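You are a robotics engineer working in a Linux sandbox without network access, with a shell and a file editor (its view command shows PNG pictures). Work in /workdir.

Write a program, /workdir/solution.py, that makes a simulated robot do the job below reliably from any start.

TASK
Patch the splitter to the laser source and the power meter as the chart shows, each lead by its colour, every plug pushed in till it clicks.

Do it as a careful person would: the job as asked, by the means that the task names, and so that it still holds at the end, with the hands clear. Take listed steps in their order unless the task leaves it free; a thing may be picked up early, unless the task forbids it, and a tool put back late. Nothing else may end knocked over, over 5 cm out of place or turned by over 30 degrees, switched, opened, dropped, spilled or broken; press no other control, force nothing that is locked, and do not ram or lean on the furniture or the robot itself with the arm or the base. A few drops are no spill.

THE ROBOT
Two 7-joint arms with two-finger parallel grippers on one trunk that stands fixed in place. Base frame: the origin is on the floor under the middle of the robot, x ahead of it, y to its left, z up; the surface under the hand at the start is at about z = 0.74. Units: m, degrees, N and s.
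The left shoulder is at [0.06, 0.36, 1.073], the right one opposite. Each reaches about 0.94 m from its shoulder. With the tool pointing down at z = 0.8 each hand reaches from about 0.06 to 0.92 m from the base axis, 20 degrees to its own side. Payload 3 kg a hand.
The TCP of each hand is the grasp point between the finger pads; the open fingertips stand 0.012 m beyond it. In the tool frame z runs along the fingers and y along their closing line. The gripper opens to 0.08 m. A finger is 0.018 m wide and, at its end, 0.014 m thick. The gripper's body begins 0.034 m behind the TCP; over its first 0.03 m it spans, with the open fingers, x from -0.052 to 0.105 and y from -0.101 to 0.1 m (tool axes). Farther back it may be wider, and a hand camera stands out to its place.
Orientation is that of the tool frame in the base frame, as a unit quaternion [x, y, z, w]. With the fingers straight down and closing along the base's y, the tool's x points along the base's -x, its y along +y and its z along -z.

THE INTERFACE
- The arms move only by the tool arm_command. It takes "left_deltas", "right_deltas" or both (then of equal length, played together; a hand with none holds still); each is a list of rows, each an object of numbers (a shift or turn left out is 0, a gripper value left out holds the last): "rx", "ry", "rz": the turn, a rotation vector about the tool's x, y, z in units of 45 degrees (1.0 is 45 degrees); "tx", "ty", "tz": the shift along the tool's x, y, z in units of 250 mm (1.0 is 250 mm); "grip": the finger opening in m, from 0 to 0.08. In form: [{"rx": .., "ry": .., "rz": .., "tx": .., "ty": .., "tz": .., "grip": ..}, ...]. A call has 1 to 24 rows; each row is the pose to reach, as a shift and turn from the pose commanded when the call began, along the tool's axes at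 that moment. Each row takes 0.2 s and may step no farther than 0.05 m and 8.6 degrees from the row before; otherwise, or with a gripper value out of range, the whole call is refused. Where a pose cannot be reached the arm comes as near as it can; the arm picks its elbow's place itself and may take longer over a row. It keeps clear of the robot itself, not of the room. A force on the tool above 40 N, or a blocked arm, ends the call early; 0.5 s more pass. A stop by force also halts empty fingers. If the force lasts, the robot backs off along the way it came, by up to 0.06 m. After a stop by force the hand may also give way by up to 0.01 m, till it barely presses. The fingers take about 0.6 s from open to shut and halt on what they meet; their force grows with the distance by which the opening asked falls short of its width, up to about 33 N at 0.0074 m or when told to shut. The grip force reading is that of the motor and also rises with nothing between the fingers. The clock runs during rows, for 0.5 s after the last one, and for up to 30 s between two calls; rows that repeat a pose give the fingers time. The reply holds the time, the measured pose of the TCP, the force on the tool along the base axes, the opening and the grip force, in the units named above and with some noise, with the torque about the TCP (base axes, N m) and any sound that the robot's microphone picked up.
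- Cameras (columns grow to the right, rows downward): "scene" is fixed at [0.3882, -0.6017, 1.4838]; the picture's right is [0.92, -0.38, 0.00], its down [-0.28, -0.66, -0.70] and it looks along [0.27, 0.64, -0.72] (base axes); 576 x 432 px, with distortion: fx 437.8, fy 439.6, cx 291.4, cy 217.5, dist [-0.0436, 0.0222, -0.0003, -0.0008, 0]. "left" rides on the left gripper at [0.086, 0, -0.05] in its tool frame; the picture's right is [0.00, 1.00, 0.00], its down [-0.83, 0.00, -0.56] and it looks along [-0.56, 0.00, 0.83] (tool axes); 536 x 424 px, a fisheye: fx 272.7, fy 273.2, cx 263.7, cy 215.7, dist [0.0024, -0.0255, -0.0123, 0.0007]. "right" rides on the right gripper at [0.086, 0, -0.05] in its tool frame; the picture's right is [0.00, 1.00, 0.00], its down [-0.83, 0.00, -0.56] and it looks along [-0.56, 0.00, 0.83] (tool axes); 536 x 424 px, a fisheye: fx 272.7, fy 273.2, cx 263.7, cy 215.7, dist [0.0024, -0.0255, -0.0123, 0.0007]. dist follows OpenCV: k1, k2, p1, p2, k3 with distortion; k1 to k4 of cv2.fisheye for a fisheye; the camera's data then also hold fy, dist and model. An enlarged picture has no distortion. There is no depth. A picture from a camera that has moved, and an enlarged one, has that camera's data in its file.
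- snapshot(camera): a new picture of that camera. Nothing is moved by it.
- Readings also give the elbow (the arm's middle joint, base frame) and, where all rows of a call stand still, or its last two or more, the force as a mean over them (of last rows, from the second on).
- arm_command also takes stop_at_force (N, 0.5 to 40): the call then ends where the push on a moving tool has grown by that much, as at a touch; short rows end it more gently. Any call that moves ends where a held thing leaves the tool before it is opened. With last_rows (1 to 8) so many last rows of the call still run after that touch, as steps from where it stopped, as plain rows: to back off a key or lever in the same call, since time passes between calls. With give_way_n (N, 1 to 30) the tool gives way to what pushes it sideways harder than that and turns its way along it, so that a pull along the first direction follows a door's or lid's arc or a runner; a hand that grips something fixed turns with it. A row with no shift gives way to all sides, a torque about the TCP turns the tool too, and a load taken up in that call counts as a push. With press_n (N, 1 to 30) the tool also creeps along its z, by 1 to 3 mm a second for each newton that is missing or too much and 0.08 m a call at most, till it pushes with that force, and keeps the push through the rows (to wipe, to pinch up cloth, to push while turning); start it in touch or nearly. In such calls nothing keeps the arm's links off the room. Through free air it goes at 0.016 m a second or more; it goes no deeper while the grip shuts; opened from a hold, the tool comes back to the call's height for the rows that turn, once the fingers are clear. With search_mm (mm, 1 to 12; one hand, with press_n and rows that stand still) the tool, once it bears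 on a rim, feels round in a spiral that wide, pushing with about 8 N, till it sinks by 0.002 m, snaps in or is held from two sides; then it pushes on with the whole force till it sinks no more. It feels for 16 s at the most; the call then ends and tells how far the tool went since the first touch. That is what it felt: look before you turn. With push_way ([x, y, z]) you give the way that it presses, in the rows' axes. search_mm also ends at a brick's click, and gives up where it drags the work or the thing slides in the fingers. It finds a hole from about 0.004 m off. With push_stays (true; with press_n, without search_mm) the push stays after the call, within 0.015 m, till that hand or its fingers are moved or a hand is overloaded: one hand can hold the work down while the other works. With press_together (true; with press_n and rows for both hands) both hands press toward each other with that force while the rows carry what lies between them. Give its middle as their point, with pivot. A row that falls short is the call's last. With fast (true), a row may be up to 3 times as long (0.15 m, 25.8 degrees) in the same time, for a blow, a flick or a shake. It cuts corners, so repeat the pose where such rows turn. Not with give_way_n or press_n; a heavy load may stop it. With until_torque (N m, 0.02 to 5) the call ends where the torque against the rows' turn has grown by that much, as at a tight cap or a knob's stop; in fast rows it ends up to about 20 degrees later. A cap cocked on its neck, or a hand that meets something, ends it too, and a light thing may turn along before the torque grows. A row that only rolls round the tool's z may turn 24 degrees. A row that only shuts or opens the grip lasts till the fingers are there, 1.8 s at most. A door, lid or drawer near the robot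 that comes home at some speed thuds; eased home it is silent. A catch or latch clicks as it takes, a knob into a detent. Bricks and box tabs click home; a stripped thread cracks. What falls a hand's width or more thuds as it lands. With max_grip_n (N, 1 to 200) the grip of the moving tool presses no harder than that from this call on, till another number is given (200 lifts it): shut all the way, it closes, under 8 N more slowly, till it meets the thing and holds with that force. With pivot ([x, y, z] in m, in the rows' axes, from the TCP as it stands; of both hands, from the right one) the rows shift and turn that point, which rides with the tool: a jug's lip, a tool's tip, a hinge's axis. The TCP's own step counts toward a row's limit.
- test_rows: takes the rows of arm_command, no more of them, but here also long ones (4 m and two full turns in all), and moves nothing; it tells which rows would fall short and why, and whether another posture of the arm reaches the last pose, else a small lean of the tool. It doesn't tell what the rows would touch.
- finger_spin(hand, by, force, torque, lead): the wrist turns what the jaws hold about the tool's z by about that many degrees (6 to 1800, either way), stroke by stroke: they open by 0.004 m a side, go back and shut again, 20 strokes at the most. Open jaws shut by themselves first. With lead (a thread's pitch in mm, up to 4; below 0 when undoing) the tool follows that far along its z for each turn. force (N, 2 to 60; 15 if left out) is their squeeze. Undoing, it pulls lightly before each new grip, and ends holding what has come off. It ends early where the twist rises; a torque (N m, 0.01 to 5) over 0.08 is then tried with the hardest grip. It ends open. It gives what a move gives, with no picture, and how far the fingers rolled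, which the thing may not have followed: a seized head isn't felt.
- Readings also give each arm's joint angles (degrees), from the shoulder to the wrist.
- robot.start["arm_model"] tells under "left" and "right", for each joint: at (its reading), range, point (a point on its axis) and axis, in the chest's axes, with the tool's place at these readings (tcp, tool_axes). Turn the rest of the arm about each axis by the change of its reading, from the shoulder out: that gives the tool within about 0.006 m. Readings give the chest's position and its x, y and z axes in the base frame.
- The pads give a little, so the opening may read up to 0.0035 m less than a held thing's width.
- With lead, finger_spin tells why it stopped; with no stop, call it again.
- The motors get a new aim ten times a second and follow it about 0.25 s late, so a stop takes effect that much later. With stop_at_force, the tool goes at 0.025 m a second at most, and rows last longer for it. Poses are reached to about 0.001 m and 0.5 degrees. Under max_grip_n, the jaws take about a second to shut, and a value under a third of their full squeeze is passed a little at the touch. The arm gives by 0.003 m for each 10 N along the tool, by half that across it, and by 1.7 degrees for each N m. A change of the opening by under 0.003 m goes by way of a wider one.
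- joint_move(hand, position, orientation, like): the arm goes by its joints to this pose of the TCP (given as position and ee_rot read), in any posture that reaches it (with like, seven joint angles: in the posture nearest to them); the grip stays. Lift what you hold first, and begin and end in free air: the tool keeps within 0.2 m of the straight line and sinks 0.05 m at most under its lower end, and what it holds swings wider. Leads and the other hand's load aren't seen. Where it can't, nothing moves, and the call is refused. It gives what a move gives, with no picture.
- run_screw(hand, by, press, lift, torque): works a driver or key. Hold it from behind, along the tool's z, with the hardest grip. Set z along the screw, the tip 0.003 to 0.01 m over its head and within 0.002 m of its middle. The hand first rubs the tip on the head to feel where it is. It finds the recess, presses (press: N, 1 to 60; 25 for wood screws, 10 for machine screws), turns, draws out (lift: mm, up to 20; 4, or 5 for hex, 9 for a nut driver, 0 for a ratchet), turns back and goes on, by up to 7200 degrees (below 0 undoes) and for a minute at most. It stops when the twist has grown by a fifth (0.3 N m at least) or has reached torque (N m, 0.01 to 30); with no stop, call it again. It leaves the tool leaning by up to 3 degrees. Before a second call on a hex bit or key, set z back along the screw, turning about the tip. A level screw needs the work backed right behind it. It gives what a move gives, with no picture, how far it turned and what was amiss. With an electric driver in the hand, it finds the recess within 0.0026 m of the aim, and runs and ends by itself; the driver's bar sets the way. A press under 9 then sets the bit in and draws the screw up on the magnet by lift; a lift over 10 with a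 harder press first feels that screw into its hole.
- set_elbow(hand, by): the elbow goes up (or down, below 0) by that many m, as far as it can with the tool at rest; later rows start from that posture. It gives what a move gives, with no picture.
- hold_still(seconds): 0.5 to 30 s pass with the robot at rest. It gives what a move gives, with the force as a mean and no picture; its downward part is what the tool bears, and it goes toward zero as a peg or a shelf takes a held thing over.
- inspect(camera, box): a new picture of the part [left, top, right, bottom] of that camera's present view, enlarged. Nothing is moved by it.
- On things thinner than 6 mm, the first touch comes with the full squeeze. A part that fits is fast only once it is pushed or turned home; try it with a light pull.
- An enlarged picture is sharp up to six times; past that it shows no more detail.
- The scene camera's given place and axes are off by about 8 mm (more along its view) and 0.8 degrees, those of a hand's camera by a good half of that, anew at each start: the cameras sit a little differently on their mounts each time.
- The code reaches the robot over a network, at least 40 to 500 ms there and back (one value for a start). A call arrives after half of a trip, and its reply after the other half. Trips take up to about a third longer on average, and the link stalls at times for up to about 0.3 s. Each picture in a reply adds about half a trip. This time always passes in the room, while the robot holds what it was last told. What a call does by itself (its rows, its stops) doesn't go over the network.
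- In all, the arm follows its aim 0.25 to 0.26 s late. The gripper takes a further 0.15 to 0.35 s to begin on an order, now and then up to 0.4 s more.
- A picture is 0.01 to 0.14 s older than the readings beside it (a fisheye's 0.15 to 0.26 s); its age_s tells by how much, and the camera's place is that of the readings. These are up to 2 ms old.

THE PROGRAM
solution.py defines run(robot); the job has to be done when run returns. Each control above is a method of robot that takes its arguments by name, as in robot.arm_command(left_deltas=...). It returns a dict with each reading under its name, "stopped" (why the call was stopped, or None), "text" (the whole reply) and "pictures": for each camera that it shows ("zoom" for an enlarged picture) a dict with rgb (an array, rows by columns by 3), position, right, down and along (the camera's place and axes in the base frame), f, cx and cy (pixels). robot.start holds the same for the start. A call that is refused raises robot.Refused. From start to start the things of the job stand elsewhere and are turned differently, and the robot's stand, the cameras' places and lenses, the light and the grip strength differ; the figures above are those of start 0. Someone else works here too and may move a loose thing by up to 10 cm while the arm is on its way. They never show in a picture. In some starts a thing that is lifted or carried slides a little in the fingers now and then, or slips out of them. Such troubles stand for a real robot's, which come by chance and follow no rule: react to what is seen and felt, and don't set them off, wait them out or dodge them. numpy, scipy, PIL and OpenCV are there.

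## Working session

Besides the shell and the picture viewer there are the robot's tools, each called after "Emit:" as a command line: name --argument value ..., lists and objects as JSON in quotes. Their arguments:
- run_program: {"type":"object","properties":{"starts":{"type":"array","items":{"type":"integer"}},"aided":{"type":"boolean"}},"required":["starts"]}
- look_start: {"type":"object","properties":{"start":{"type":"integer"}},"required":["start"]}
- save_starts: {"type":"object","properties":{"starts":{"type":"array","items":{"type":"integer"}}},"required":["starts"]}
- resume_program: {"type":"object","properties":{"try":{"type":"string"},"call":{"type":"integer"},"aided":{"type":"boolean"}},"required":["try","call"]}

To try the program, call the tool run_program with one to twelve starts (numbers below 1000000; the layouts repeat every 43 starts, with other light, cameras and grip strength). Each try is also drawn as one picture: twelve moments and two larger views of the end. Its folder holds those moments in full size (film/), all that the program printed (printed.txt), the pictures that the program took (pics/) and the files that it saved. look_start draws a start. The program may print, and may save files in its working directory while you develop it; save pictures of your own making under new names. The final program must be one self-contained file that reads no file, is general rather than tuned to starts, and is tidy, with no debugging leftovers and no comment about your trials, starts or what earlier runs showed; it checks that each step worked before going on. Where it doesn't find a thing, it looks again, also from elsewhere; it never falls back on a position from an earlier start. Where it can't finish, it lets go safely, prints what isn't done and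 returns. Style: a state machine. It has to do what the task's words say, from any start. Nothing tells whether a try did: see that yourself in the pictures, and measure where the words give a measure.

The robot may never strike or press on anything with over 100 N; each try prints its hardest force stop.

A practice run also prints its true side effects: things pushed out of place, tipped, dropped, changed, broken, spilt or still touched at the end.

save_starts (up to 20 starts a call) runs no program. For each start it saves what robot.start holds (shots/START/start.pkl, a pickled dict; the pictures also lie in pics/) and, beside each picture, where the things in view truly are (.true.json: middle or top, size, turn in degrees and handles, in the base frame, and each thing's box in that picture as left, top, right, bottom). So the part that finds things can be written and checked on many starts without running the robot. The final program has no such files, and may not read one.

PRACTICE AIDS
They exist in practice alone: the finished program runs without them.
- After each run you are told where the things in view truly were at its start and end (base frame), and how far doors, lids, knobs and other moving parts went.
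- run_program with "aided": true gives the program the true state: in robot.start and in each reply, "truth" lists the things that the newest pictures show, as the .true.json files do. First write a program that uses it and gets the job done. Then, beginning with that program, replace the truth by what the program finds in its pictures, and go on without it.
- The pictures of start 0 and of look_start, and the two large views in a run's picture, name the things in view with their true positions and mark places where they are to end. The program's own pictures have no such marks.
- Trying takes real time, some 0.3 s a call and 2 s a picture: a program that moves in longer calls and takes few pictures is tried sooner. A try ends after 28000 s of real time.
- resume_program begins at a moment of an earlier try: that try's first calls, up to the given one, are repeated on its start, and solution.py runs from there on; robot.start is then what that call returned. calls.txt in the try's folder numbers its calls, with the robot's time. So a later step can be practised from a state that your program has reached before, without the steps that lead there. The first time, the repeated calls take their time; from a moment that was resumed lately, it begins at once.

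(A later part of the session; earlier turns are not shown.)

View /workdir/tmp/q20.png

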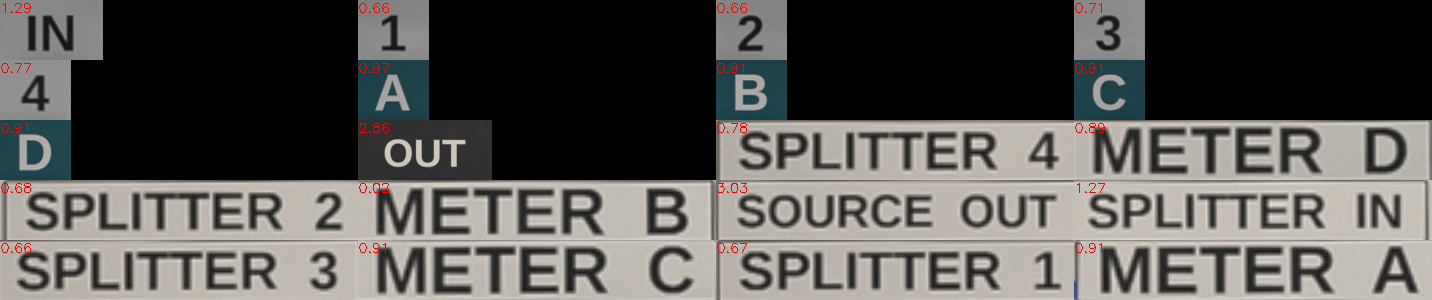

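```bash
cd /workdir && wc -l src/*.py && cat src/a_head.py src/b_geom.py src/c_sockets.py
```

```text
   46 src/a_head.py
  168 src/b_geom.py
  230 src/c_sockets.py
  218 src/d_plugs.py
   70 src/e_chart.py
  196 src/f_arms.py
  112 src/g_grips.py
  495 src/h_job.py
 1535 total
"""Patch a splitter to a laser source and a power meter as the wall chart shows.

The hand cameras are calibrated on the sockets and the chart is read. Then, plug by plug, a
state machine surveys the bench, picks a plug, lines it up with its socket by sight and pushes
it in till it clicks. Units are m, degrees and N, in the robot's base frame.
"""
import itertools
from collections import Counter
from dataclasses import dataclass, field, replace
from enum import Enum, auto

import cv2
import numpy as np
from scipy.optimize import least_squares, linear_sum_assignment
from scipy.spatial.transform import Rotation

MM = 0.001
UP = np.array([0.0, 0.0, 1.0])
HANDS = ("left", "right")
SIDE = {"left": 1.0, "right": -1.0}
BENCH_Z = 0.74
WALL_X = 0.98

# A socket is a blue flange round a square mouth (half sizes), at a fixed height over the bench.
SOCKET_HEIGHT = 42.0 * MM
MOUTH = (5.8 * MM, 5.0 * MM)
FLANGE = (11.7 * MM, 6.85 * MM)
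# How far behind the mouth the flange's outline is seen: where a side of it shows, and where not.
FLANGE_DEPTHS = (2.0 * MM, 0.3 * MM)

# A plug along its axis, from its middle: tip, nose, blue grip, coloured body, boot.
TIP, NOSE_END, GRIP_END, BODY_END, BOOT_END = MM * np.array([29.0, 18.5, 5.7, -7.5, -28.0])
PLUG_TOP = 3.5 * MM
PLUG_HEIGHT = 7.4 * MM
BOOT_RADII = (2.05 * MM, 3.6 * MM)
# Ranges of hue: the leads' colours, and the lighter blue of every plug's front part.
LEAD_HUES = {"red": (-15, 9), "orange": (9, 31), "yellow": (31, 65), "green": (105, 165),
             "blue": (216, 245)}
FRONT_HUES = (200, 216)

# The tool leans back by TILT to hold a plug, which then lies GRIP_DROP under the TCP.
TILT = 20.0
GRIP_DROP = 10.0 * MM
HAND_YAWS = (-150.0, 100.0)
EASY_POSTURE = [0.0, 10.0, 0.0, 120.0, 0.0, 50.0, 0.0]
TRIES_PER_SOCKET = 8


# --------------------------------------------------------------------------- geometry

def heading(yaw):
    """The level unit vectors ahead and to the left for a yaw."""
    c, s = np.cos(np.radians(yaw)), np.sin(np.radians(yaw))
    return np.array([c, s, 0.0]), np.array([-s, c, 0.0])


def frame(yaw, pitch=0.0, roll=0.0):
    """The axes ahead, left and up as columns; a positive pitch raises the nose."""
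    return Rotation.from_euler("ZYX", [yaw, -pitch, roll], degrees=True).as_matrix()


def tool_axes(yaw, tilt, roll=0.0):
    """Fingers down, their tips swung ahead by tilt, the camera behind them."""
    return frame(yaw, 0.0, roll) @ frame(0.0, tilt) @ np.diag([-1.0, 1.0, -1.0])


def fingertip_drop(axes):
    """How far the lowest edge of the fingertips lies under the TCP."""
    return np.abs(axes[2]) @ [9 * MM, 0.0, 12 * MM]


def wrap(angle):
    return (angle + 180.0) % 360.0 - 180.0


def lattice(*axes):
    """All combinations of the values on the axes, one to a row."""
    return np.stack(np.meshgrid(*axes, indexing="ij"), -1).reshape(-1, len(axes))


# --------------------------------------------------------------------------- pictures

class View:
    """An enlarged picture of a hand camera: its colours and its corrected pinhole model."""

    def __init__(self, picture, camera):
        self.camera = camera
        self.given_position = np.array(picture["position"], float)
        axes = np.array([picture["right"], picture["down"], picture["along"]], float).T
        self.given_axes = Rotation.from_matrix(axes).as_matrix()
        self.f = picture["f"]
        self.centre = np.array([picture["cx"], picture["cy"]])
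        self.rgb = white_balanced(picture["rgb"], camera.gain)
        self.blue = blueness(self.rgb)
        self.paint = paint_maps(self.rgb)
        self.size = np.array(self.rgb.shape[1::-1])
        self.remount(camera.error)

    def remount(self, error):
        self.position = self.given_position + self.given_axes @ error[:3]
        self.axes = self.given_axes @ Rotation.from_rotvec(error[3:]).as_matrix()

    def project(self, points):
        local = (np.asarray(points) - self.position) @ self.axes
        return local[..., :2] / np.maximum(local[..., 2:], 1e-6) * self.f + self.centre

    def shows(self, points, margin=2):
        pixels = self.project(points)
        return np.all((pixels >= margin) & (pixels <= self.size - 1 - margin), axis=-1)

    def rays(self, pixels):
        flat = (np.asarray(pixels, float) - self.centre) / self.f
        return np.concatenate([flat, np.ones_like(flat[..., :1])], -1) @ self.axes.T

    def at_height(self, pixels, z):
        rays = self.rays(pixels)
        return self.position + rays * (z - self.position[2]) / np.minimum(rays[..., 2:], -1e-6)

    def sample(self, image, points):
        return sample_pixels(image, self.project(points))

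    def pixels_per_m(self, point):
        return self.f / ((point - self.position) @ self.axes[:, 2])


def sample_pixels(image, pixels):
    """Bilinear values of the image at an array of pixels; 0 outside it."""
    flat = np.clip(pixels.reshape(-1, 2), -9, 9999).astype(np.float32)
    rows = np.zeros((-(-len(flat) // 1024) * 1024, 2), np.float32)
    rows[:len(flat)] = flat
    values = cv2.remap(image, rows.reshape(-1, 1024, 2), None, cv2.INTER_LINEAR)
    values = values.reshape((-1,) + image.shape[2:])[:len(flat)]
    return values.reshape(pixels.shape[:-1] + image.shape[2:])


def grey_gain(rgb, gain, tolerance):
    """The channel gains that make the nearly grey parts of a picture grey."""
    pixels = cv2.blur(rgb.astype(np.float32), (5, 5))[::4, ::4].reshape(-1, 3)
    pixels = pixels[(pixels.min(1) > 35) & (pixels.max(1) < 245)]
    for _ in range(2):
        balanced = pixels * gain
        grey = pixels[np.ptp(balanced, axis=1) < tolerance * balanced.max(1)]
        if len(grey) > 300:
            gain = np.median(grey.mean(1, keepdims=True) / grey, axis=0)
    return gain


def white_balanced(rgb, gain):
    return (rgb * grey_gain(rgb, gain, 0.12)).astype(np.float32)


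def ramp(value, low, high):
    return np.clip((value - low) / (high - low), 0.0, 1.0)


def paint_maps(rgb):
    """For each lead's colour and for the plugs' "front", how surely each pixel has it, from 0 to 1."""
    rgb = cv2.GaussianBlur(rgb, (0, 0), 0.8)
    hue, saturation, _ = cv2.split(cv2.cvtColor(rgb, cv2.COLOR_RGB2HSV))
    hue -= 15 * (0.76 - saturation) * (np.abs(hue - 220) < 20)  # sheen turns the blues toward violet
    vivid = ramp(np.ptp(rgb, axis=-1) / (rgb.max(-1) + 20), 0.16, 0.34)
    return {name: vivid * ramp(np.abs(wrap(hue - (low + high) / 2)) - (high - low) / 2, 2, -2)
            for name, (low, high) in {**LEAD_HUES, "front": FRONT_HUES}.items()}


def find_edges(view, image, points, tangents, outwards, reach):
    """Search across the model's edges for the steepest fall of the image.

    Gives the pixels found, the edges' normals in the picture and the height of each fall.
    """
    pixels = view.project(points)
    along = view.project(points + tangents * MM) - pixels
    normals = along[:, ::-1] * [1, -1] / np.linalg.norm(along, axis=1, keepdims=True)
    outer = view.project(points + outwards * MM) - pixels
    normals *= np.where(np.sum(normals * outer, 1, keepdims=True) < 0, -1, 1)
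    steps = np.arange(-reach - 3, reach + 3.01, 0.5)
    profiles = sample_pixels(image, pixels[:, None] + normals[:, None] * steps[:, None])
    profiles = cv2.GaussianBlur(profiles, (9, 1), 1.6, borderType=cv2.BORDER_REPLICATE)
    falls = profiles[:, :-4] - profiles[:, 4:]
    best = np.argmax(falls[:, 3:-3], 1) + 3
    rows = np.arange(len(points))
    before, peak, after = (falls[rows, best + k] for k in (-1, 0, 1))
    shift = np.clip(0.5 * (after - before) / np.maximum(2 * peak - before - after, 1e-6), -1, 1)
    found = pixels + normals * (steps[best + 2] + 0.5 * shift)[:, None]
    return found, normals, peak * view.shows(points, 4)


def fit_edges(view, edges_of, start, spread, reaches, least_fall):
    """Fit a model's parameters to the edges in a view.

    edges_of(parameters) lists (image, points, tangents, outward normals). The parameters are
    drawn toward start, with the given spread. Gives them, and for each entry of the list the
    share of its points that lie on an edge.
    """
    values = np.array(start, float)
    for reach in reaches:
        seen = [find_edges(view, *edges, reach) for edges in edges_of(values)]
        found, normals, falls = (np.concatenate(part) for part in zip(*seen))
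        clear = falls > least_fall

        def misses(trial):
            points = np.concatenate([edges[1] for edges in edges_of(trial)])
            return np.sum((view.project(points) - found) * normals, 1)

        for width in (reach, reach / 2, 0.7, 0.7):
            miss = misses(values)
            slopes = np.array([(misses(values + step) - miss) / 0.01
                               for step in np.diag(spread) * 0.01]).T
            weighted = slopes.T * (clear / (1 + (miss / width) ** 2))
            values -= spread * np.linalg.solve(weighted @ slopes + np.eye(len(values)),
                                               weighted @ miss + (values - start) / spread)
    good = clear & (np.abs(misses(values)) < 1.5)
    parts = np.split(good, np.cumsum([len(entry[0]) for entry in seen])[:-1])
    return values, [part.mean() if len(part) else 0.0 for part in parts]


# --------------------------------------------------------------------------- sockets and boxes

@dataclass
class Socket:
    """An empty socket as seen in one view; its yaw is known only after a fit."""
    centre: np.ndarray
    face: str
    yaw: float = None


def blueness(rgb):
    """0 for grey, teal and the warm colours, 1 for the blue of flanges and plugs."""
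    rgb = cv2.GaussianBlur(rgb, (0, 0), 0.7)
    return ramp((rgb[..., 2] - rgb[..., :2].max(-1)) / (rgb[..., 2] + 25), 0.12, 0.42)


def face_colour(view, centre):
    """Name the colour of the front round a socket; None if this is a gap between two flanges."""
    face, flange, mouth = (
        np.median(view.sample(view.rgb, centre + MM * spots), axis=0)
        for spots in (lattice([1.5], [-19, -16, -13, 13, 16, 19], [-10, 0, 10]),
                      lattice([0], [-9, 9], [-2, 0, 2]), lattice([0], [-2, 0, 2], [0, 2])))
    if face[1] - face[0] > 0.3 * face[1] + 3:
        name = "teal"
    else:
        name = "white" if face.mean() > 0.5 * flange[2] else "black"
    return name if name == "black" or mouth[1] < 0.7 * face[1] else None


def find_sockets(view, z):
    """The empty sockets at the height z: two blue wings round a mouth, and no blue about them."""
    stride = int(np.clip(view.f / 400, 1, 4))
    columns, rows = (np.arange(0, size, stride) for size in view.size)
    points = view.at_height(lattice(rows, columns)[:, ::-1], z).reshape(len(rows), -1, 3)
    near = np.linalg.norm(points - view.position, axis=-1) < 0.7

    def blue_at(left, up):
        return view.sample(view.blue, points + np.array([0, left, up]) * MM)

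    wings = [(blue_at(y, -2.5) + blue_at(y, 2.5)) / 2 for y in (-8.8, 8.8)]
    mouth = (blue_at(-2.5, 0) + blue_at(2.5, 0)) / 2
    about = np.mean([blue_at(*spot) for spot in ((-17, 0), (17, 0), (-9, 13), (9, 13),
                                                 (-9, -13), (9, -13))], axis=0)
    score = (np.minimum(*wings) - 0.6 * mouth - 1.5 * about) * near
    count, labels = cv2.connectedComponents((score > 0.25).astype(np.uint8))
    sockets = []
    for label in range(1, count):
        weights = score[labels == label] - 0.25
        if weights.max() > 0.12:
            centre = np.average(points[labels == label], axis=0, weights=weights)
            sockets.append(Socket(centre, face_colour(view, centre)))
    return [socket for socket in sockets if socket.face]


def socket_outline(size, inside, eye):
    """Points, tangents and blue-to-plain normals along the mouth's or the flange's edges, seen from the eye."""
    points, tangents, outwards = [], [], []
    for across, way in itertools.product((1, 2), (-1, 1)):
        tangent, outward = np.eye(3)[3 - across], np.eye(3)[across] * way
        middle = outward * size[across - 1]
        middle[0] = 0.0 if inside else FLANGE_DEPTHS[0 if (eye - middle) @ outward > 0 else 1]
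        for share in np.linspace(-0.75, 0.75, 12):
            points.append(middle + tangent * share * size[2 - across])
            tangents.append(tangent)
            outwards.append(-outward if inside else outward)
    return np.array(points), np.array(tangents), np.array(outwards)


def fit_socket(view, socket, yaw, height_spread=0.3 * MM):
    """Refine a socket on the edges of its mouth and flange in a close view; None if they aren't there."""
    image = view.rgb[..., 2] - view.rgb[..., 1]
    eye = (view.position - socket.centre) @ frame(yaw)
    outlines = (socket_outline(MOUTH, True, eye), socket_outline(FLANGE, False, eye))

    def edges_of(values):
        axes = frame(values[3]).T
        return [(image, values[:3] + p @ axes, t @ axes, o @ axes) for p, t, o in outlines]

    scale = view.pixels_per_m(socket.centre) * MM
    spread = np.array([20 * MM, 20 * MM, height_spread, 10.0])
    reaches = (max(3, 2.5 * scale), max(2, scale), 2)
    values, shares = fit_edges(view, edges_of, [*socket.centre, yaw], spread, reaches, 4)
    if shares[0] < 0.6 or shares[1] < 0.5:
        return None
    return Socket(values[:3], socket.face, values[3])


@dataclass
class Box:
    """An instrument: its front's colour, its size, and its sockets' places left of the middle."""
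    name: str
    face: str
    width: float
    height: float
    offsets: dict
    depth: float = 0.13
    middle: np.ndarray = None
    yaw: float = 0.0
    plugged: dict = field(default_factory=dict)

    def socket(self, label):
        return self.middle + heading(self.yaw)[1] * self.offsets[label]

    def empty(self):
        return [label for label in self.offsets if label not in self.plugged]

    def front(self, margin):
        """The corners of the strip that holds the sockets."""
        offsets = self.offsets.values()
        strip = lattice([0], [min(offsets) - margin, max(offsets) + margin], [-0.02, 0.03])
        return self.middle + strip @ frame(self.yaw).T

    def encloses(self, points, margin):
        """Whether any point lies within the margin of the box or of a plug in it."""
        back, left, up = ((points - self.middle) @ frame(self.yaw)).T
        inside = ((np.abs(back - self.depth / 2 - 2 * MM) < self.depth / 2 + margin)
                  & (np.abs(left) < self.width / 2 + margin)
                  & (up < self.height - SOCKET_HEIGHT + margin))
        for label in self.plugged:
            inside |= ((np.abs(back + 25 * MM) < 25 * MM + margin) & (up < PLUG_TOP + margin)
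                       & (np.abs(left - self.offsets[label]) < 5 * MM + margin))
        return inside.any()

    def likeness(self, view, middle, yaw):
        """The share of the flanges and plugs seen at this pose, less any flange beyond the row's ends."""
        def share(image, offset, back, left, up):
            points = middle + (lattice(back, left, up) * MM + [0, offset, 0]) @ frame(yaw).T
            return min(view.sample(image, points).mean() / 0.7, 1.0) if view.shows(points).all() else None

        total = 0.0
        for label, offset in self.offsets.items():
            shares = [share(view.blue, offset, [0], [way * 9], [0, 3]) for way in (-1, 1)]
            if label in self.plugged:
                shares += [share(view.paint[self.plugged[label]], offset, [-17, -23], [0], [3])] * 2
            total += np.mean([0.5 if part is None else part for part in shares])
        for offset in (min(self.offsets.values()) - 0.04, max(self.offsets.values()) + 0.04):
            total -= share(view.blue, offset, [0], [-9, 9], [2]) or 0.0
        return total / len(self.offsets)

    def locate(self, view, sockets):
        """Find the front in a view, unless it is still where it was; tell if it is seen."""
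        yaws = np.arange(-40, 41, 2.0) if len(self.offsets) > 1 else [self.yaw]
        trials = [(socket.centre - heading(yaw)[1] * self.offsets[label], yaw)
                  for socket in sockets if socket.face == self.face
                  for label in self.offsets for yaw in yaws]
        if self.middle is not None:
            trials = [trial for trial in trials if np.linalg.norm(trial[0] - self.middle) < 0.15]
        scores = np.array([self.likeness(view, *trial) for trial in trials])
        if self.middle is not None and self.likeness(view, self.middle, self.yaw) > np.max(scores - 0.1, initial=0.7):
            return True
        if not trials or scores.max() < 0.7:
            return False
        best = trials[scores.argmax()][0]
        good = [trial for trial, score in zip(trials, scores)
                if score > scores.max() - 0.03 and np.linalg.norm(trial[0] - best) < 0.02]
        self.middle, self.yaw = (np.mean(part, axis=0) for part in zip(*good))
        self.adjust(self.match(sockets, 12 * MM))
        return True

    def match(self, sockets, tolerance):
        """The sockets that lie where this box has one, by label."""
        pairs = {}
        for label in self.empty():
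            own = [(np.linalg.norm(s.centre - self.socket(label)), s) for s in sockets if s.face == self.face]
            distance, socket = min(own, key=lambda pair: pair[0], default=(np.inf, None))
            if distance < tolerance:
                pairs[label] = socket
        return pairs

    def measure(self, view, z, tolerance, height_spread=0.3 * MM):
        """Fit the empty sockets that a close view shows about where they are expected."""
        pairs = self.match(find_sockets(view, z), tolerance)
        fits = {label: fit_socket(view, s, self.yaw, height_spread) for label, s in pairs.items()}
        return {label: socket for label, socket in fits.items() if socket}

    def adjust(self, pairs):
        """Refine the pose on sockets of known label."""
        if not pairs:
            return
        offsets = np.array([self.offsets[label] for label in pairs])
        centres = np.array([socket.centre for socket in pairs.values()])
        if len(pairs) > 1:
            left = (offsets - offsets.mean()) @ centres
            self.yaw = np.degrees(np.arctan2(-left[0], left[1]))
        elif next(iter(pairs.values())).yaw is not None:
            self.yaw = next(iter(pairs.values())).yaw
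        self.middle = centres.mean(0) - heading(self.yaw)[1] * offsets.mean()


def fit_mount(camera, views, box):
    """Fit the camera's mounting error, with the box's pose, to its sockets in several views.

    Gives the root mean square of the misses, infinite if too few views show the sockets.
    """
    spread = np.array([10 * MM] * 3 + [0.02] * 3)
    for height_spread in (10 * MM, 0.3 * MM):
        sightings = []
        for view in views:
            view.remount(camera.error)
            if box.locate(view, find_sockets(view, camera.socket_z)):
                fits = box.measure(view, camera.socket_z, 8 * MM, height_spread)
                sightings += [(view, box.offsets[label], view.project(socket.centre))
                              for label, socket in fits.items()]
        if len({id(sighting[0]) for sighting in sightings}) < len(views) - 1:
            return np.inf

        def misses(values):
            parts = [0.1 * values[:6] / spread]
            for seen, offset, pixel in sightings:
                seen.remount(values[:6])
                centre = values[6:9] + heading(values[9])[1] * offset
                parts.append((seen.project(centre) - pixel) / seen.pixels_per_m(centre) / MM)
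            return np.concatenate(parts)

        fit = least_squares(misses, [*camera.error, *box.middle, box.yaw], x_scale="jac",
                            loss="soft_l1", f_scale=0.3)
        camera.error, camera.socket_z = fit.x[:6], fit.x[8]
        box.middle, box.yaw = fit.x[6:9], fit.x[9]
    return np.sqrt(np.mean(fit.fun[6:] ** 2)) * MM


def make_boxes():
    return {
        "source": Box("source", "black", 0.13, 0.104, {"OUT": 0.0}),
        "splitter": Box("splitter", "white", 0.24, 0.079,
                        {"IN": 0.09, "1": 0.03, "2": -0.01, "3": -0.05, "4": -0.09}),
        "meter": Box("meter", "teal", 0.22, 0.104, {"A": 0.06, "B": 0.02, "C": -0.02, "D": -0.06}),
    }
```

```bash
cd /workdir && cat src/d_plugs.py src/e_chart.py
```

```text
# --------------------------------------------------------------------------- plugs on the bench

@dataclass
class Plug:
    """A plug's pose, the view in which it was seen and how surely."""
    colour: str
    centre: np.ndarray
    yaw: float
    pitch: float = 0.0
    view: View = None
    score: float = 0.0

    def axes(self):
        return frame(self.yaw, self.pitch)

    def at(self, along):
        return self.centre + self.axes()[:, 0] * along

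    def carried(self, before, after):
        """The plug's pose once the tool that holds it has gone from one pose to another."""
        turn = after[1] @ before[1].T
        x, y, z = turn @ self.axes()[:, 0]
        return replace(self, centre=after[0] + turn @ (self.centre - before[0]),
                       yaw=np.degrees(np.arctan2(y, x)), pitch=np.degrees(np.arcsin(z)))

    def tool_pose_for(self, pose, tip, yaw, pitch):
        """Where the tool, now at this pose, has to go for the plug's tip and axes to be as given."""
        turn = frame(yaw, pitch) @ self.axes().T
        return tip + turn @ (pose[0] - self.at(TIP)), turn @ pose[1]


def plug_likeness(view, centres, yaws, colours):
    """How much a plug of each colour is seen at each pose: (colour, centre, yaw)."""
    turns = np.array([frame(yaw).T for yaw in yaws])

    def share(name, along, across):
        spots = lattice(along, across, [0]) * MM @ turns
        return view.sample(view.paint[name], centres[:, None, None] + spots).mean(-1)

    front = share("front", [7.5, 12, 17, 22, 27], [-3, 0, 3])
    spill = (share("front", [3, 32], [-3, 0, 3]) + share("front", [9, 17, 26], [-7, 7])) / 2
    scores = []
    for colour in colours:
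        body = (share(colour, [-6, -1, 3.5], [-3, 0, 3])
                + share(colour, [-11, -16, -21, -26], [-1.2, 1.2])) / 2
        beside = share(colour, [-12, -19, -26], [-6.5, 6.5])
        scores.append(np.minimum(front, 1.3 * body) * 0.6 + body * 0.4 - 0.35 * spill - 0.2 * beside)
    return np.array(scores)


def best_pose(scores, centres, yaws, margin):
    """The mean of the poses that score within the margin of the best one."""
    weights = np.maximum(scores - scores.max() + margin, 0)
    return weights.sum(1) @ centres / weights.sum(), weights.sum(0) @ yaws / weights.sum()


def find_plugs(view, z):
    """The plugs that lie with their axes at the height z."""
    count, labels, stats, _ = cv2.connectedComponentsWithStats((view.paint["front"] > 0.6).astype(np.uint8))
    yaws, colours = np.arange(-180.0, 180.0, 10.0), list(LEAD_HUES)
    lead = (TIP + GRIP_END) / 2
    plugs = []
    for label in range(1, count):
        points = view.at_height(np.argwhere(labels == label)[:, ::-1], z)
        middle = points.mean(0)
        area = stats[label, cv2.CC_STAT_AREA] / (view.pixels_per_m(middle) * MM) ** 2
        if not 40 < area < 1500 or np.linalg.norm(middle - view.position) > 0.6:
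            continue
        fronts = np.unique(np.round(points / (2.5 * MM)), axis=0) * 2.5 * MM * [1, 1, 0] + UP * z
        scores = np.concatenate(
            [plug_likeness(view, fronts - heading(yaw)[0] * lead, [yaw], colours) for yaw in yaws], 2)
        while scores.max() > 0.3:
            colour, spot, turn = np.unravel_index(scores.argmax(), scores.shape)
            centre = fronts[spot] - heading(yaws[turn])[0] * lead
            plug = refine_plug(view, Plug(colours[colour], centre, yaws[turn]))
            local = np.abs((fronts - plug.at(lead)) @ frame(plug.yaw))
            scores[:, (local[:, 0] < 16 * MM) & (local[:, 1] < 7 * MM)] = 0
            scores[:, spot] = 0
            plugs.append(plug)
    return distinct([plug for plug in plugs if plug.score > 0.45])


def refine_plug(view, plug):
    for reach, turn in ((3 * MM, 9.0), (1.5 * MM, 4.0)):
        steps = np.linspace(-1, 1, 7)
        centres = plug.centre + lattice(steps * reach, steps * reach, [0])
        yaws = plug.yaw + steps * turn
        scores = plug_likeness(view, centres, yaws, [plug.colour])[0]
        centre, yaw = best_pose(scores, centres, yaws, 0.04)
        plug = Plug(plug.colour, centre, wrap(yaw), 0.0, view, scores.max())
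    return plug


def distinct(plugs):
    """Keep the best of the sightings that show the same plug."""
    kept = []
    for plug in sorted(plugs, key=lambda plug: -plug.score):
        apart = [np.abs((plug.at(NOSE_END) - other.at(NOSE_END)) @ frame(other.yaw)) for other in kept]
        if all(along > 15 * MM or across > 7 * MM for along, across, _ in apart):
            kept.append(plug)
    return kept


def trace_cable(plug, length):
    """Follow the cable back from the boot: a point every 10 mm, and the yaw toward the plug."""
    point, yaw, path = plug.at(BOOT_END) - UP * 4 * MM, plug.yaw, []
    for _ in range(round(length / (10 * MM))):
        yaws = yaw + np.linspace(-30, 30, 21)
        runs = point - np.array([heading(y)[0] for y in yaws])[:, None] * MM * np.arange(3, 16, 2)[:, None]
        shares = plug.view.sample(plug.view.paint[plug.colour], runs).mean(1)
        if shares.max() < 0.4:
            break
        yaw = np.average(yaws, weights=np.maximum(shares - 0.9 * shares.max(), 0))
        point = point - heading(yaw)[0] * 10 * MM
        path.append((point, yaw))
    return path


def clutter(view, points, ignore=()):
    """How surely a cable or plug is seen at each point; the colours to ignore don't count."""
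    return sum(view.sample(image, points) for name, image in view.paint.items() if name not in ignore)


def is_seated(view, box, label, colour):
    """Whether a plug of this colour is seen in the socket, with its whole nose inside."""
    shifts = lattice(np.arange(-14, 14.1), np.arange(-10, 10.1), [0]) * MM

    def share(image, back, left, up):
        points = shifts[:, None] + lattice(back, left, up) * MM
        return view.sample(image, box.socket(label) + points @ frame(box.yaw).T).mean(1)

    top = [PLUG_TOP / MM]
    flange = share(view.blue, [0], [-9, 9], [-4.5, 0, 4.5]) - share(view.blue, [0], [-15, 15], [0])
    flange -= share(view.blue, [1], [-9, 9], [-10, 11])
    grip = share(view.paint["front"], [-4, -7, -10], [-2, 2], top)
    body = share(view.paint[colour], [-15.5, -19, -23], [-2, 2], top)
    return np.min([flange / 0.7, grip, body], axis=0).max() > 0.6


# --------------------------------------------------------------------------- the plug in the hand

def boot_radius(along):
    return np.interp(along, [BOOT_END, BODY_END], BOOT_RADII)


def front_glow(view):
    """The brightness of the blue parts, 1 at the brightest: that is the plug's front, sheen or not."""
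    rgb = cv2.GaussianBlur(view.rgb, (0, 0), 1.5)
    glow = rgb[..., 1] * np.minimum(view.paint["front"] + view.paint["blue"], 1.0)
    return glow / max(np.percentile(glow, 99.7), 40.0)


def held_likeness(view, glow, plug, shifts, pitches):
    """How well the plug's top and boot show with it shifted along its axes: (shift, pitch)."""
    turns = np.array([frame(plug.yaw, plug.pitch + pitch).T for pitch in pitches])
    centres = (plug.centre + shifts @ plug.axes().T)[:, None, None]

    def share(image, along, across, up):
        return view.sample(image, centres + lattice(along, across, up) * MM @ turns).mean(-1)

    top, own = [PLUG_TOP / MM], view.paint[plug.colour]
    front = share(glow, [7.5, 11, 15, 22, 26.5], [-3, 0, 3], top)
    spill = share(glow, [0, 3.5, 31, 35], [-2, 2], top)
    boot = share(own, [-18, -21, -24, -27], [-1.8, 1.8], [0])
    beside = share(own, [-27.5], [-2.9, 2.9], [0])
    return 0.7 * (front - 0.7 * spill) + 0.3 * (boot - 0.5 * beside)


def held_outline():
    """The edges that show between and behind the fingers.

    Each has a point whose colour lies on its inner side, its own points, a tangent and a normal.
    """
    x, y, z = np.eye(3)
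    across = np.linspace(-2.5, 2.5, 9) * MM
    nose, grip = (x * along * MM + z * PLUG_TOP for along in (23.5, 11.0))
    entries = [(nose, lattice([TIP - 0.5 * MM], across, [PLUG_TOP]), y, x),
               (grip, lattice([GRIP_END], across, [PLUG_TOP]), y, -x)]
    for way in (-1, 1):
        side = lattice(np.linspace(8, 25, 7) * MM, [way * 4.2 * MM], [PLUG_TOP - 0.4 * MM])
        boot = np.array([[s, way * boot_radius(s), 0] for s in np.linspace(-27.5, -21, 7) * MM])
        entries += [(grip, side, x, way * y),
                    (boot[3] * [1, 0.7, 0], boot, (boot[-1] - boot[0]) / (6.5 * MM), way * y)]
    return entries


def fit_held_plug(view, guess):
    """Measure the plug between the fingers, near the guessed pose; None if it isn't seen there."""
    plug, glow = guess, front_glow(view)
    for shifts, pitches in (
            (lattice([0], np.arange(-3, 3.1), np.arange(-6, 6.1, 0.5)), np.arange(-20, 20.1, 2.0)),
            (lattice([0], np.linspace(-1, 1, 5), np.linspace(-1, 1, 9)), np.linspace(-3, 3, 7))):
        scores = held_likeness(view, glow, plug, shifts * MM, pitches)
        shift, pitch = best_pose(scores, shifts * MM, pitches, 0.02)
        plug = replace(plug, centre=plug.centre + plug.axes() @ shift, pitch=plug.pitch + pitch,
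                       view=view, score=scores.max())
    if plug.score < 0.45:
        return None
    rgb = cv2.GaussianBlur(view.rgb, (0, 0), 1.0)
    outline = [(-np.linalg.norm(rgb - view.sample(rgb, plug.centre + plug.axes() @ inner), axis=-1), *edge)
               for inner, *edge in held_outline()]

    def posed(values):
        return replace(plug, centre=plug.centre + plug.axes() @ values[:3], yaw=plug.yaw + values[3],
                       pitch=plug.pitch + values[4])

    def edges_of(values):
        trial = posed(values)
        axes = trial.axes().T
        return [(image, trial.centre + points @ axes, np.tile(tangent @ axes, (len(points), 1)),
                 np.tile(outward @ axes, (len(points), 1)))
                for image, points, tangent, outward in outline]

    spread = np.array([0.3 * MM, 2 * MM, 2 * MM, 1.5, 3.0])
    values, shares = fit_edges(view, edges_of, np.zeros(5), spread, (9, 4), 5)
    return posed(values) if min(shares[:2]) > 0.5 else None


# --------------------------------------------------------------------------- the chart

def last_word(view, corner, right, down):
    """The last word written in a rectangle, as (even-sized pattern, aspect); None if there is none."""
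    size = np.round(np.linalg.norm([down, right], axis=1) / np.linalg.norm(down) * 60).astype(int)
    shares = lattice(*(np.linspace(0, 1, count) for count in size))
    grey = view.sample(view.rgb, corner + shares @ [down, right]).mean(-1).reshape(size)
    ink = np.abs(grey - np.median(grey))
    ink /= max(np.percentile(ink, 97), 20.0)
    _, labels, stats, _ = cv2.connectedComponentsWithStats((ink > 0.55).astype(np.uint8))
    letters = sorted((x, x + w, y, y + h) for x, y, w, h, _ in stats[1:]
                     if 18 < h < 54 and x > 0 and x + w < size[1])
    if not letters:
        return None
    word = [letters.pop()]
    while letters and word[-1][0] - letters[-1][1] < 0.3 * (word[0][3] - word[0][2]):
        word.append(letters.pop())
    (left, _, top, _), (_, end, _, bottom) = np.min(word, axis=0), np.max(word, axis=0)
    pattern = cv2.resize(np.minimum(ink[top:bottom, left:end], 1), (24, 24), interpolation=cv2.INTER_AREA)
    pattern = cv2.GaussianBlur(pattern, (0, 0), 1.0).ravel()
    pattern -= pattern.mean()
    return pattern / np.linalg.norm(pattern), (end - left) / (bottom - top)


def socket_label(view, box, label):
    """The word printed over a socket."""
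    ahead, left = heading(box.yaw)
    half = (7 + 5.5 * len(label)) * MM
    corner = box.socket(label) + 2.5 * MM * ahead + half * left + 30 * MM * UP
    return last_word(view, corner, -2 * half * left, -21 * MM * UP)


def chart_rows(view):
    """For each coloured bar on the wall, the last words of the labels at its two ends."""
    rows = {}
    for colour in LEAD_HUES:
        count, labels = cv2.connectedComponents((view.paint[colour] > 0.5).astype(np.uint8))
        for label in range(1, count):
            rays = view.rays(np.argwhere(labels == label)[:, ::-1])
            if len(rays) < 100:
                continue
            points = view.position + rays * (WALL_X - view.position[0]) / rays[:, :1]
            middle = points.mean(0)
            _, spreads, directions = np.linalg.svd(points - middle, full_matrices=False)
            bar = directions[0] * -np.sign(directions[0, 1]) * np.ptp(points @ directions[0])
            if spreads[0] < 8 * spreads[1] or abs(directions[0, 2]) > 0.2:
                continue
            down = np.cross([1.0, 0.0, 0.0], bar) * 0.144
            words = [last_word(view, middle + start * bar - 0.85 * down, 0.86 * bar, down)
                     for start in (-1.375, 0.515)]
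            if all(words):
                rows[colour] = words
    return rows


def read_chart(view, labels):
    """The colour that the chart asks for at each socket, by matching its words to the labels."""
    rows = chart_rows(view)
    colours = [colour for colour in rows for _ in range(2)]
    words = [word for pair in rows.values() for word in pair]
    if len(words) != len(labels):
        return None
    likeness = np.array([[word[0] @ label[0] - 0.4 * abs(np.log(word[1] / label[1]))
                          for label in labels.values()] for word in words])
    _, chosen = linear_sum_assignment(-likeness)
    if likeness[np.arange(len(words)), chosen].min() < 0.45:
        return None
    return {list(labels)[index]: colour for index, colour in zip(chosen, colours)}
```

```bash
cd /workdir && cat src/f_arms.py src/g_grips.py
```

```text
# --------------------------------------------------------------------------- arms and cameras

class Trouble(Exception):
    """A step did not work; the text says why."""


class Camera:
    """A hand camera: its given mount on the tool, the error of that, and its lens."""

    def __init__(self, picture):
        self.lens = picture
        self.gain = grey_gain(picture["rgb"], grey_gain(picture["rgb"], np.ones(3), 0.4), 0.15)
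        self.error = np.zeros(6)
        self.socket_z = BENCH_Z + SOCKET_HEIGHT
        self.offsets, self.turns = [], []

    def note_mount(self, picture, position, axes):
        """Average the given mount over the pictures: the joints' play differs between them."""
        given = np.array([picture["right"], picture["down"], picture["along"]]).T
        self.offsets.append(axes.T @ (picture["position"] - position))
        self.turns.append(axes.T @ given)
        self.offset = np.mean(self.offsets, axis=0)
        self.axes = Rotation.from_matrix(self.turns).mean().as_matrix()

    def true_offset(self):
        return self.offset + self.axes @ self.error[:3]

    def tool_pose(self, view):
        """Where the tool was when the view was taken."""
        axes = view.given_axes @ self.axes.T
        return view.given_position - axes @ self.offset, axes

    def window(self, points, position, axes):
        """The part of the fisheye picture that holds these points."""
        local = ((np.asarray(points) - position) @ axes - self.true_offset()) @ self.axes
        radius = np.maximum(np.hypot(local[:, 0], local[:, 1]), 1e-9)
        angle = np.minimum(np.arctan2(radius, local[:, 2]), 1.1)
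        bent = angle * np.polyval([*self.lens["dist"][::-1], 1.0], angle ** 2)
        pixels = local[:, :2] * (bent / radius)[:, None] * self.lens["f"]
        pixels += [self.lens["cx"], self.lens["cy"]]
        size = np.array(self.lens["rgb"].shape[1::-1])
        middle = np.clip((pixels.min(0) + pixels.max(0)) / 2, 40, size - 40)
        low = np.maximum(np.minimum(pixels.min(0), middle - 36), 0)
        high = np.minimum(np.maximum(pixels.max(0), middle + 36), size - 1)
        return [int(v) for v in (*low, *high)]


class Arm:
    """What is known of one arm: its commanded pose, its last readings and its camera."""

    def __init__(self, name, start):
        self.name = name
        self.read(start)
        self.position, self.axes = self.measured_position, self.measured_axes
        self.camera = Camera(start["pictures"][name])
        self.camera.note_mount(start["pictures"][name], self.position, self.axes)

    def read(self, reply):
        self.measured_position = np.array(reply[self.name + "_position"])
        self.measured_axes = Rotation.from_quat(reply[self.name + "_ee_rot"]).as_matrix()
        self.force = np.array(reply[self.name + "_contact_force"])
        self.gap = reply[self.name + "_finger_gap"]
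        self.joints = reply[self.name + "_joint angles"]

    def pose(self):
        return self.measured_position, self.measured_axes

    def path(self, waypoints, step):
        """Poses no more than a row apart, from the commanded pose through the waypoints."""
        poses, (position, axes) = [], (self.position, self.axes)
        for goal, goal_axes in waypoints:
            turn = Rotation.from_matrix(axes.T @ goal_axes).as_rotvec()
            count = max(np.linalg.norm(goal - position) / step,
                        np.degrees(np.linalg.norm(turn)) / np.clip(step * 250, 3, 8), 1)
            for share in np.linspace(0, 1, int(np.ceil(count - 1e-6)) + 1)[1:]:
                poses.append((position + share * (goal - position),
                              axes @ Rotation.from_rotvec(share * turn).as_matrix()))
            poses.append(poses[-1])
            position, axes = poses[-1]
        return poses

    def row(self, position, axes):
        shift = self.axes.T @ (position - self.position) / 0.25
        turn = Rotation.from_matrix(self.axes.T @ axes).as_rotvec(degrees=True) / 45
        return dict(zip(("tx", "ty", "tz", "rx", "ry", "rz"), map(float, (*shift, *turn))))

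    def arrived(self, pose, stopped):
        """Follow the commanded pose: it is the goal, or about the measured pose if that is far off."""
        slip = Rotation.from_matrix(pose[1].T @ self.measured_axes).as_rotvec()
        loaded = np.linalg.norm(self.force) > 2.5
        lost = stopped or (np.linalg.norm(self.measured_position - pose[0]) > 3 * MM and not loaded)
        share = 1.0 if lost else 0.0 if loaded else 0.25
        self.position = pose[0] + share * (self.measured_position - pose[0])
        self.axes = pose[1] @ Rotation.from_rotvec(share * slip).as_matrix()


class Rig:
    """The robot's controls, in terms of poses in the base frame."""

    def __init__(self, robot):
        self.robot = robot
        self.arms = {name: Arm(name, robot.start) for name in HANDS}
        self.clicks = 0
        self.touches = []
        self.settled = True

    def take(self, reply):
        for arm in self.arms.values():
            arm.read(reply)
        self.clicks += any(word in str(reply.get("heard")) for word in ("snap", "click"))
        return reply

    def move(self, goals, step=0.04, grip=None, **options):
        """Move hands through their waypoints together; tell whether the move was stopped."""
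        paths = {name: self.arms[name].path(waypoints, step) for name, waypoints in goals.items()}
        length = max(map(len, paths.values()))
        for first in range(0, length, 24):
            poses = {name: (path + path[-1:] * length)[first:min(first + 24, length)]
                     for name, path in paths.items()}
            rows = {name + "_deltas": [self.arms[name].row(*pose) for pose in part]
                    for name, part in poses.items()}
            for name, opening in (grip or {}).items():
                rows[name + "_deltas"][0]["grip"] = opening
            stopped = bool(self.take(self.robot.arm_command(**rows, **options))["stopped"])
            self.settled = False
            for name, part in poses.items():
                self.arms[name].arrived(part[-1], stopped)
            if stopped:
                return True
        return False

    def reaches(self, hand, poses):
        """Whether the hand could go through these poses, one after the other."""
        rows = [self.arms[hand].row(*pose) for pose in poses]
        return "fall short" not in self.robot.test_rows(**{hand + "_deltas": rows})["text"]

    def shift(self, hand, offset, **options):
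        arm = self.arms[hand]
        return self.move({hand: [(arm.position + offset, arm.axes)]}, **options)

    def go(self, hand, *poses, **options):
        """Move so that the measured pose becomes each of these; a stop is trouble."""
        arm = self.arms[hand]
        lag = (arm.position - arm.measured_position, arm.measured_axes.T @ arm.axes)
        if self.move({hand: [(position + lag[0], axes @ lag[1]) for position, axes in poses]}, **options):
            raise Trouble(f"the {hand} hand was stopped on its way")

    def touch_down(self, hand, pose):
        """Go down to about this pose, to just over the bench; the first times its height is found by touch."""
        arm, drop = self.arms[hand], fingertip_drop(pose[1])
        floor = min(self.touches) + drop + 0.6 * MM if len(self.touches) > 2 else pose[0][2] - 5 * MM
        for z, step in ((pose[0][2] + 2 * MM, 2 * MM), (floor, 0.7 * MM)):
            goal = np.array([*pose[0][:2], z]) + arm.position - arm.measured_position
            if self.move({hand: [(goal, pose[1])]}, step=step, stop_at_force=3):
                self.touches.append(arm.measured_position[2] - drop)
                self.shift(hand, 0.7 * MM * UP)
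                return

    def feel_in(self, hand, way):
        """Press this way, feeling round for the hole if the tip bears on its rim."""
        arm = self.arms[hand]
        self.take(self.robot.arm_command(**{hand + "_deltas": [{}, {}]}, press_n=11, search_mm=5,
                                         push_way=(way @ arm.axes).tolist()))
        arm.position, arm.axes = arm.pose()
        self.settled = False

    def untwist(self, hand):
        """A shoulder that has wound itself up would end at its joints' stops: bring the elbow back on top."""
        arm = self.arms[hand]
        if abs(arm.joints[2]) > 55:
            orientation = Rotation.from_matrix(arm.axes).as_quat()
            self.take(self.robot.joint_move(hand=hand, position=arm.position.tolist(),
                                            orientation=orientation.tolist(), like=EASY_POSTURE))
            self.settled = False

    def set_fingers(self, hand, opening):
        self.take(self.robot.arm_command(**{hand + "_deltas": [{"grip": opening}]}))
        self.settled = False

    def look(self, hand, points):
        """An enlarged picture round these points."""
        if not self.settled:
            self.take(self.robot.hold_still(seconds=0.5))
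            self.settled = True
        arm = self.arms[hand]
        box = arm.camera.window(points, arm.measured_position, arm.measured_axes)
        picture = self.robot.inspect(camera=hand, box=box)["pictures"]["zoom"]
        arm.camera.note_mount(picture, arm.measured_position, arm.measured_axes)
        return View(picture, arm.camera)

    def view_pose(self, hand, target, distance, elevation, bearing, axes):
        """The tool's pose that sets the camera at this distance and angle from the target."""
        eye = target - distance * frame(bearing, -elevation)[:, 0]
        return eye - axes @ self.arms[hand].camera.true_offset(), axes


# --------------------------------------------------------------------------- grips

# Where the fingers may hold a plug to push it home, along from its middle, and at what cost.
HOLDS = {1 * MM: 0.2, -3 * MM: 0.0, -7 * MM: 0.2, -11 * MM: 0.6, -15 * MM: 1.2, -19 * MM: 1.8}
# Ways to come down on a lead: how far askew to it, with what opening, at what cost.
APPROACHES = ((0, 18 * MM, 0.0), (0, 14 * MM, 0.7), (-10, 21 * MM, 0.3), (10, 21 * MM, 0.3),
              (-20, 25 * MM, 0.6), (20, 25 * MM, 0.6))


@dataclass
class Grip:
    """A way to take hold of a lead, with the TCP over a point that lies along from the plug's middle."""
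    along: float
    point: np.ndarray
    yaw: float
    tilt: float
    opening: float
    fit_to_insert: bool
    cost: float

    def pose(self, bench, back=0.0):
        """The tool's pose with the fingertips on the bench, or drawn back from there."""
        axes = tool_axes(self.yaw, self.tilt)
        return np.array([*self.point[:2], bench + fingertip_drop(axes)]) - back * axes[:, 2], axes


def hand_points(pose, opening):
    """Points on the outside of the gripper: its body, the block in front, the camera, the fingers."""
    half = opening / 2 / MM
    points = np.vstack([lattice([-17, 0, 17], np.linspace(-101, 101, 21), [-36]),
                        lattice([-26, 26], np.linspace(-101, 101, 21), [-62, -90]),
                        lattice([-52, -28], [-16, 0, 16], [-47, -65, -85]),
                        lattice([60, 80, 102], [-22, 0, 22], [-48, -75]),
                        lattice([-9, 9], [-half - 14, half + 14], [10, -10]),
                        lattice([-9, 9], [-half - 32, half + 32], [-25])])
    return pose[0] + points * MM @ pose[1].T


def pushing_pose(box, label, along):
    """Where the tool stands with a plug home in this socket, holding it so far along from its middle."""
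    return box.socket(label) + frame(box.yaw) @ [along - NOSE_END, 0, GRIP_DROP], tool_axes(box.yaw, TILT)


def foremost_hold(box, label, boxes):
    """How far forward the plug for this socket may be held: the hand is wide, and a box may stand out."""
    clear = [along for along in HOLDS
             if not any(other.encloses(hand_points(pushing_pose(box, label, along), 0.009), 2.5 * MM)
                        for other in boxes if other is not box)]
    return max(clear, default=min(HOLDS))


def places_to_hold(plug):
    """Places on a plug and on its cable: (along, point, the lead's yaw there, cost)."""
    places = [(along, plug.at(along), plug.yaw, cost) for along, cost in {**HOLDS, 10 * MM: 0.3, 18 * MM: 0.7}.items()]
    for count, (point, yaw) in enumerate(trace_cable(plug, 0.14)[1:], 2):
        places.append((BOOT_END - count * 10 * MM, point, yaw, 3.2 + 0.05 * count))
    return places


def crowding(plug, grip):
    """What it costs that other things lie under the fingers, between them or close about them."""
    half = grip.opening / 2 / MM
    spots = lattice(np.arange(-11, 13), np.arange(-half - 18, half + 18.1), [0]).reshape(24, -1, 3)
    points = grip.point + spots * MM @ frame(grip.yaw).T
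    own = clutter(plug.view, points, set(LEAD_HUES) - {plug.colour})
    seen = clutter(plug.view, points) - own * (np.abs(spots[..., 1]) < half - 0.5) > 0.7
    seen = cv2.morphologyEx(seen.astype(np.float32), cv2.MORPH_OPEN, np.ones((2, 2)))  # drops the plug's seams
    touched = (np.abs(spots[..., 0] + 1) < 8) & (np.abs(spots[..., 1]) < half + 14.5)
    return 6 * ramp(seen[touched].sum(), 2, 10) + 1.5 * ramp(seen.sum(), 2, 30) + 10 * seen.mean()


def plan_grips(plug, boxes, bench, foremost, tried):
    """The grips that keep the hand off the boxes, best first; one that was tried before costs more."""
    grips = []
    for along, point, lead_yaw, place_cost in places_to_hold(plug):
        for (skew, opening, risk), reverse, tilt in itertools.product(APPROACHES, (0, 180), (TILT, 0.0)):
            yaw = wrap(lead_yaw + skew + reverse)
            direct = BOOT_END < along <= foremost and tilt == TILT and not reverse
            if not HAND_YAWS[0] <= yaw <= HAND_YAWS[1] or (along < BOOT_END and tilt):
                continue
            cost = place_cost + risk + 2.8 * (not direct) + 0.3 * bool(reverse)
            grip = Grip(along, point, yaw, tilt, opening, direct, cost + 0.004 * abs(yaw))
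            outside = np.vstack([hand_points(grip.pose(bench, back), opening) for back in (0, 0.025, 0.05)])
            if not any(box.encloses(outside, 5 * MM) for box in boxes):
                grip.cost += crowding(plug, grip)
                grip.cost += 2 * sum(np.linalg.norm((point - old.point)[:2]) < 8 * MM for old in tried)
                grips.append(grip)
    return sorted(grips, key=lambda grip: grip.cost)


def cover_ahead(plug, along):
    """How far to draw the plug back to get it out from under what lies on it ahead of the fingers."""
    stations = np.arange(max(along + 8 * MM, BOOT_END), TIP + 6 * MM, MM)
    points = np.array([plug.at(station) for station in stations])
    own = plug.view.sample(plug.view.paint[plug.colour], points) * (stations > GRIP_END + 3 * MM)
    covered = clutter(plug.view, points, ("front", plug.colour)) + own > 0.7
    return TIP - stations[covered].min() + 12 * MM if covered.sum() > 1 else 0.0


def free_places(plug, views, boxes, anchor, goal_y):
    """Places on the bench to lay the plug, best first: bare, in its lead's reach, toward the goal."""
    nearest = min(box.front(0.03)[:, 0].min() for box in boxes)
    places = lattice(nearest - np.arange(0.10, 0.23, 0.015), np.arange(-0.42, 0.42, 0.015), [plug.centre[2]])
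    patch = lattice(np.arange(-35, 40, 4), np.arange(-36, 37, 4), [0]) * MM
    crowded = np.max([clutter(view, places[:, None] + patch, (plug.colour,)) for view in views], axis=0)
    cost = (60 * crowded.mean(1) + 5 * np.linalg.norm(places - plug.centre, axis=1)
            + 8 * np.abs(places[:, 1] - goal_y))
    if anchor is not None:
        cost += 200 * np.maximum(np.linalg.norm(places - anchor, axis=1) - 0.3, 0)
    return places[np.argsort(cost)]
```

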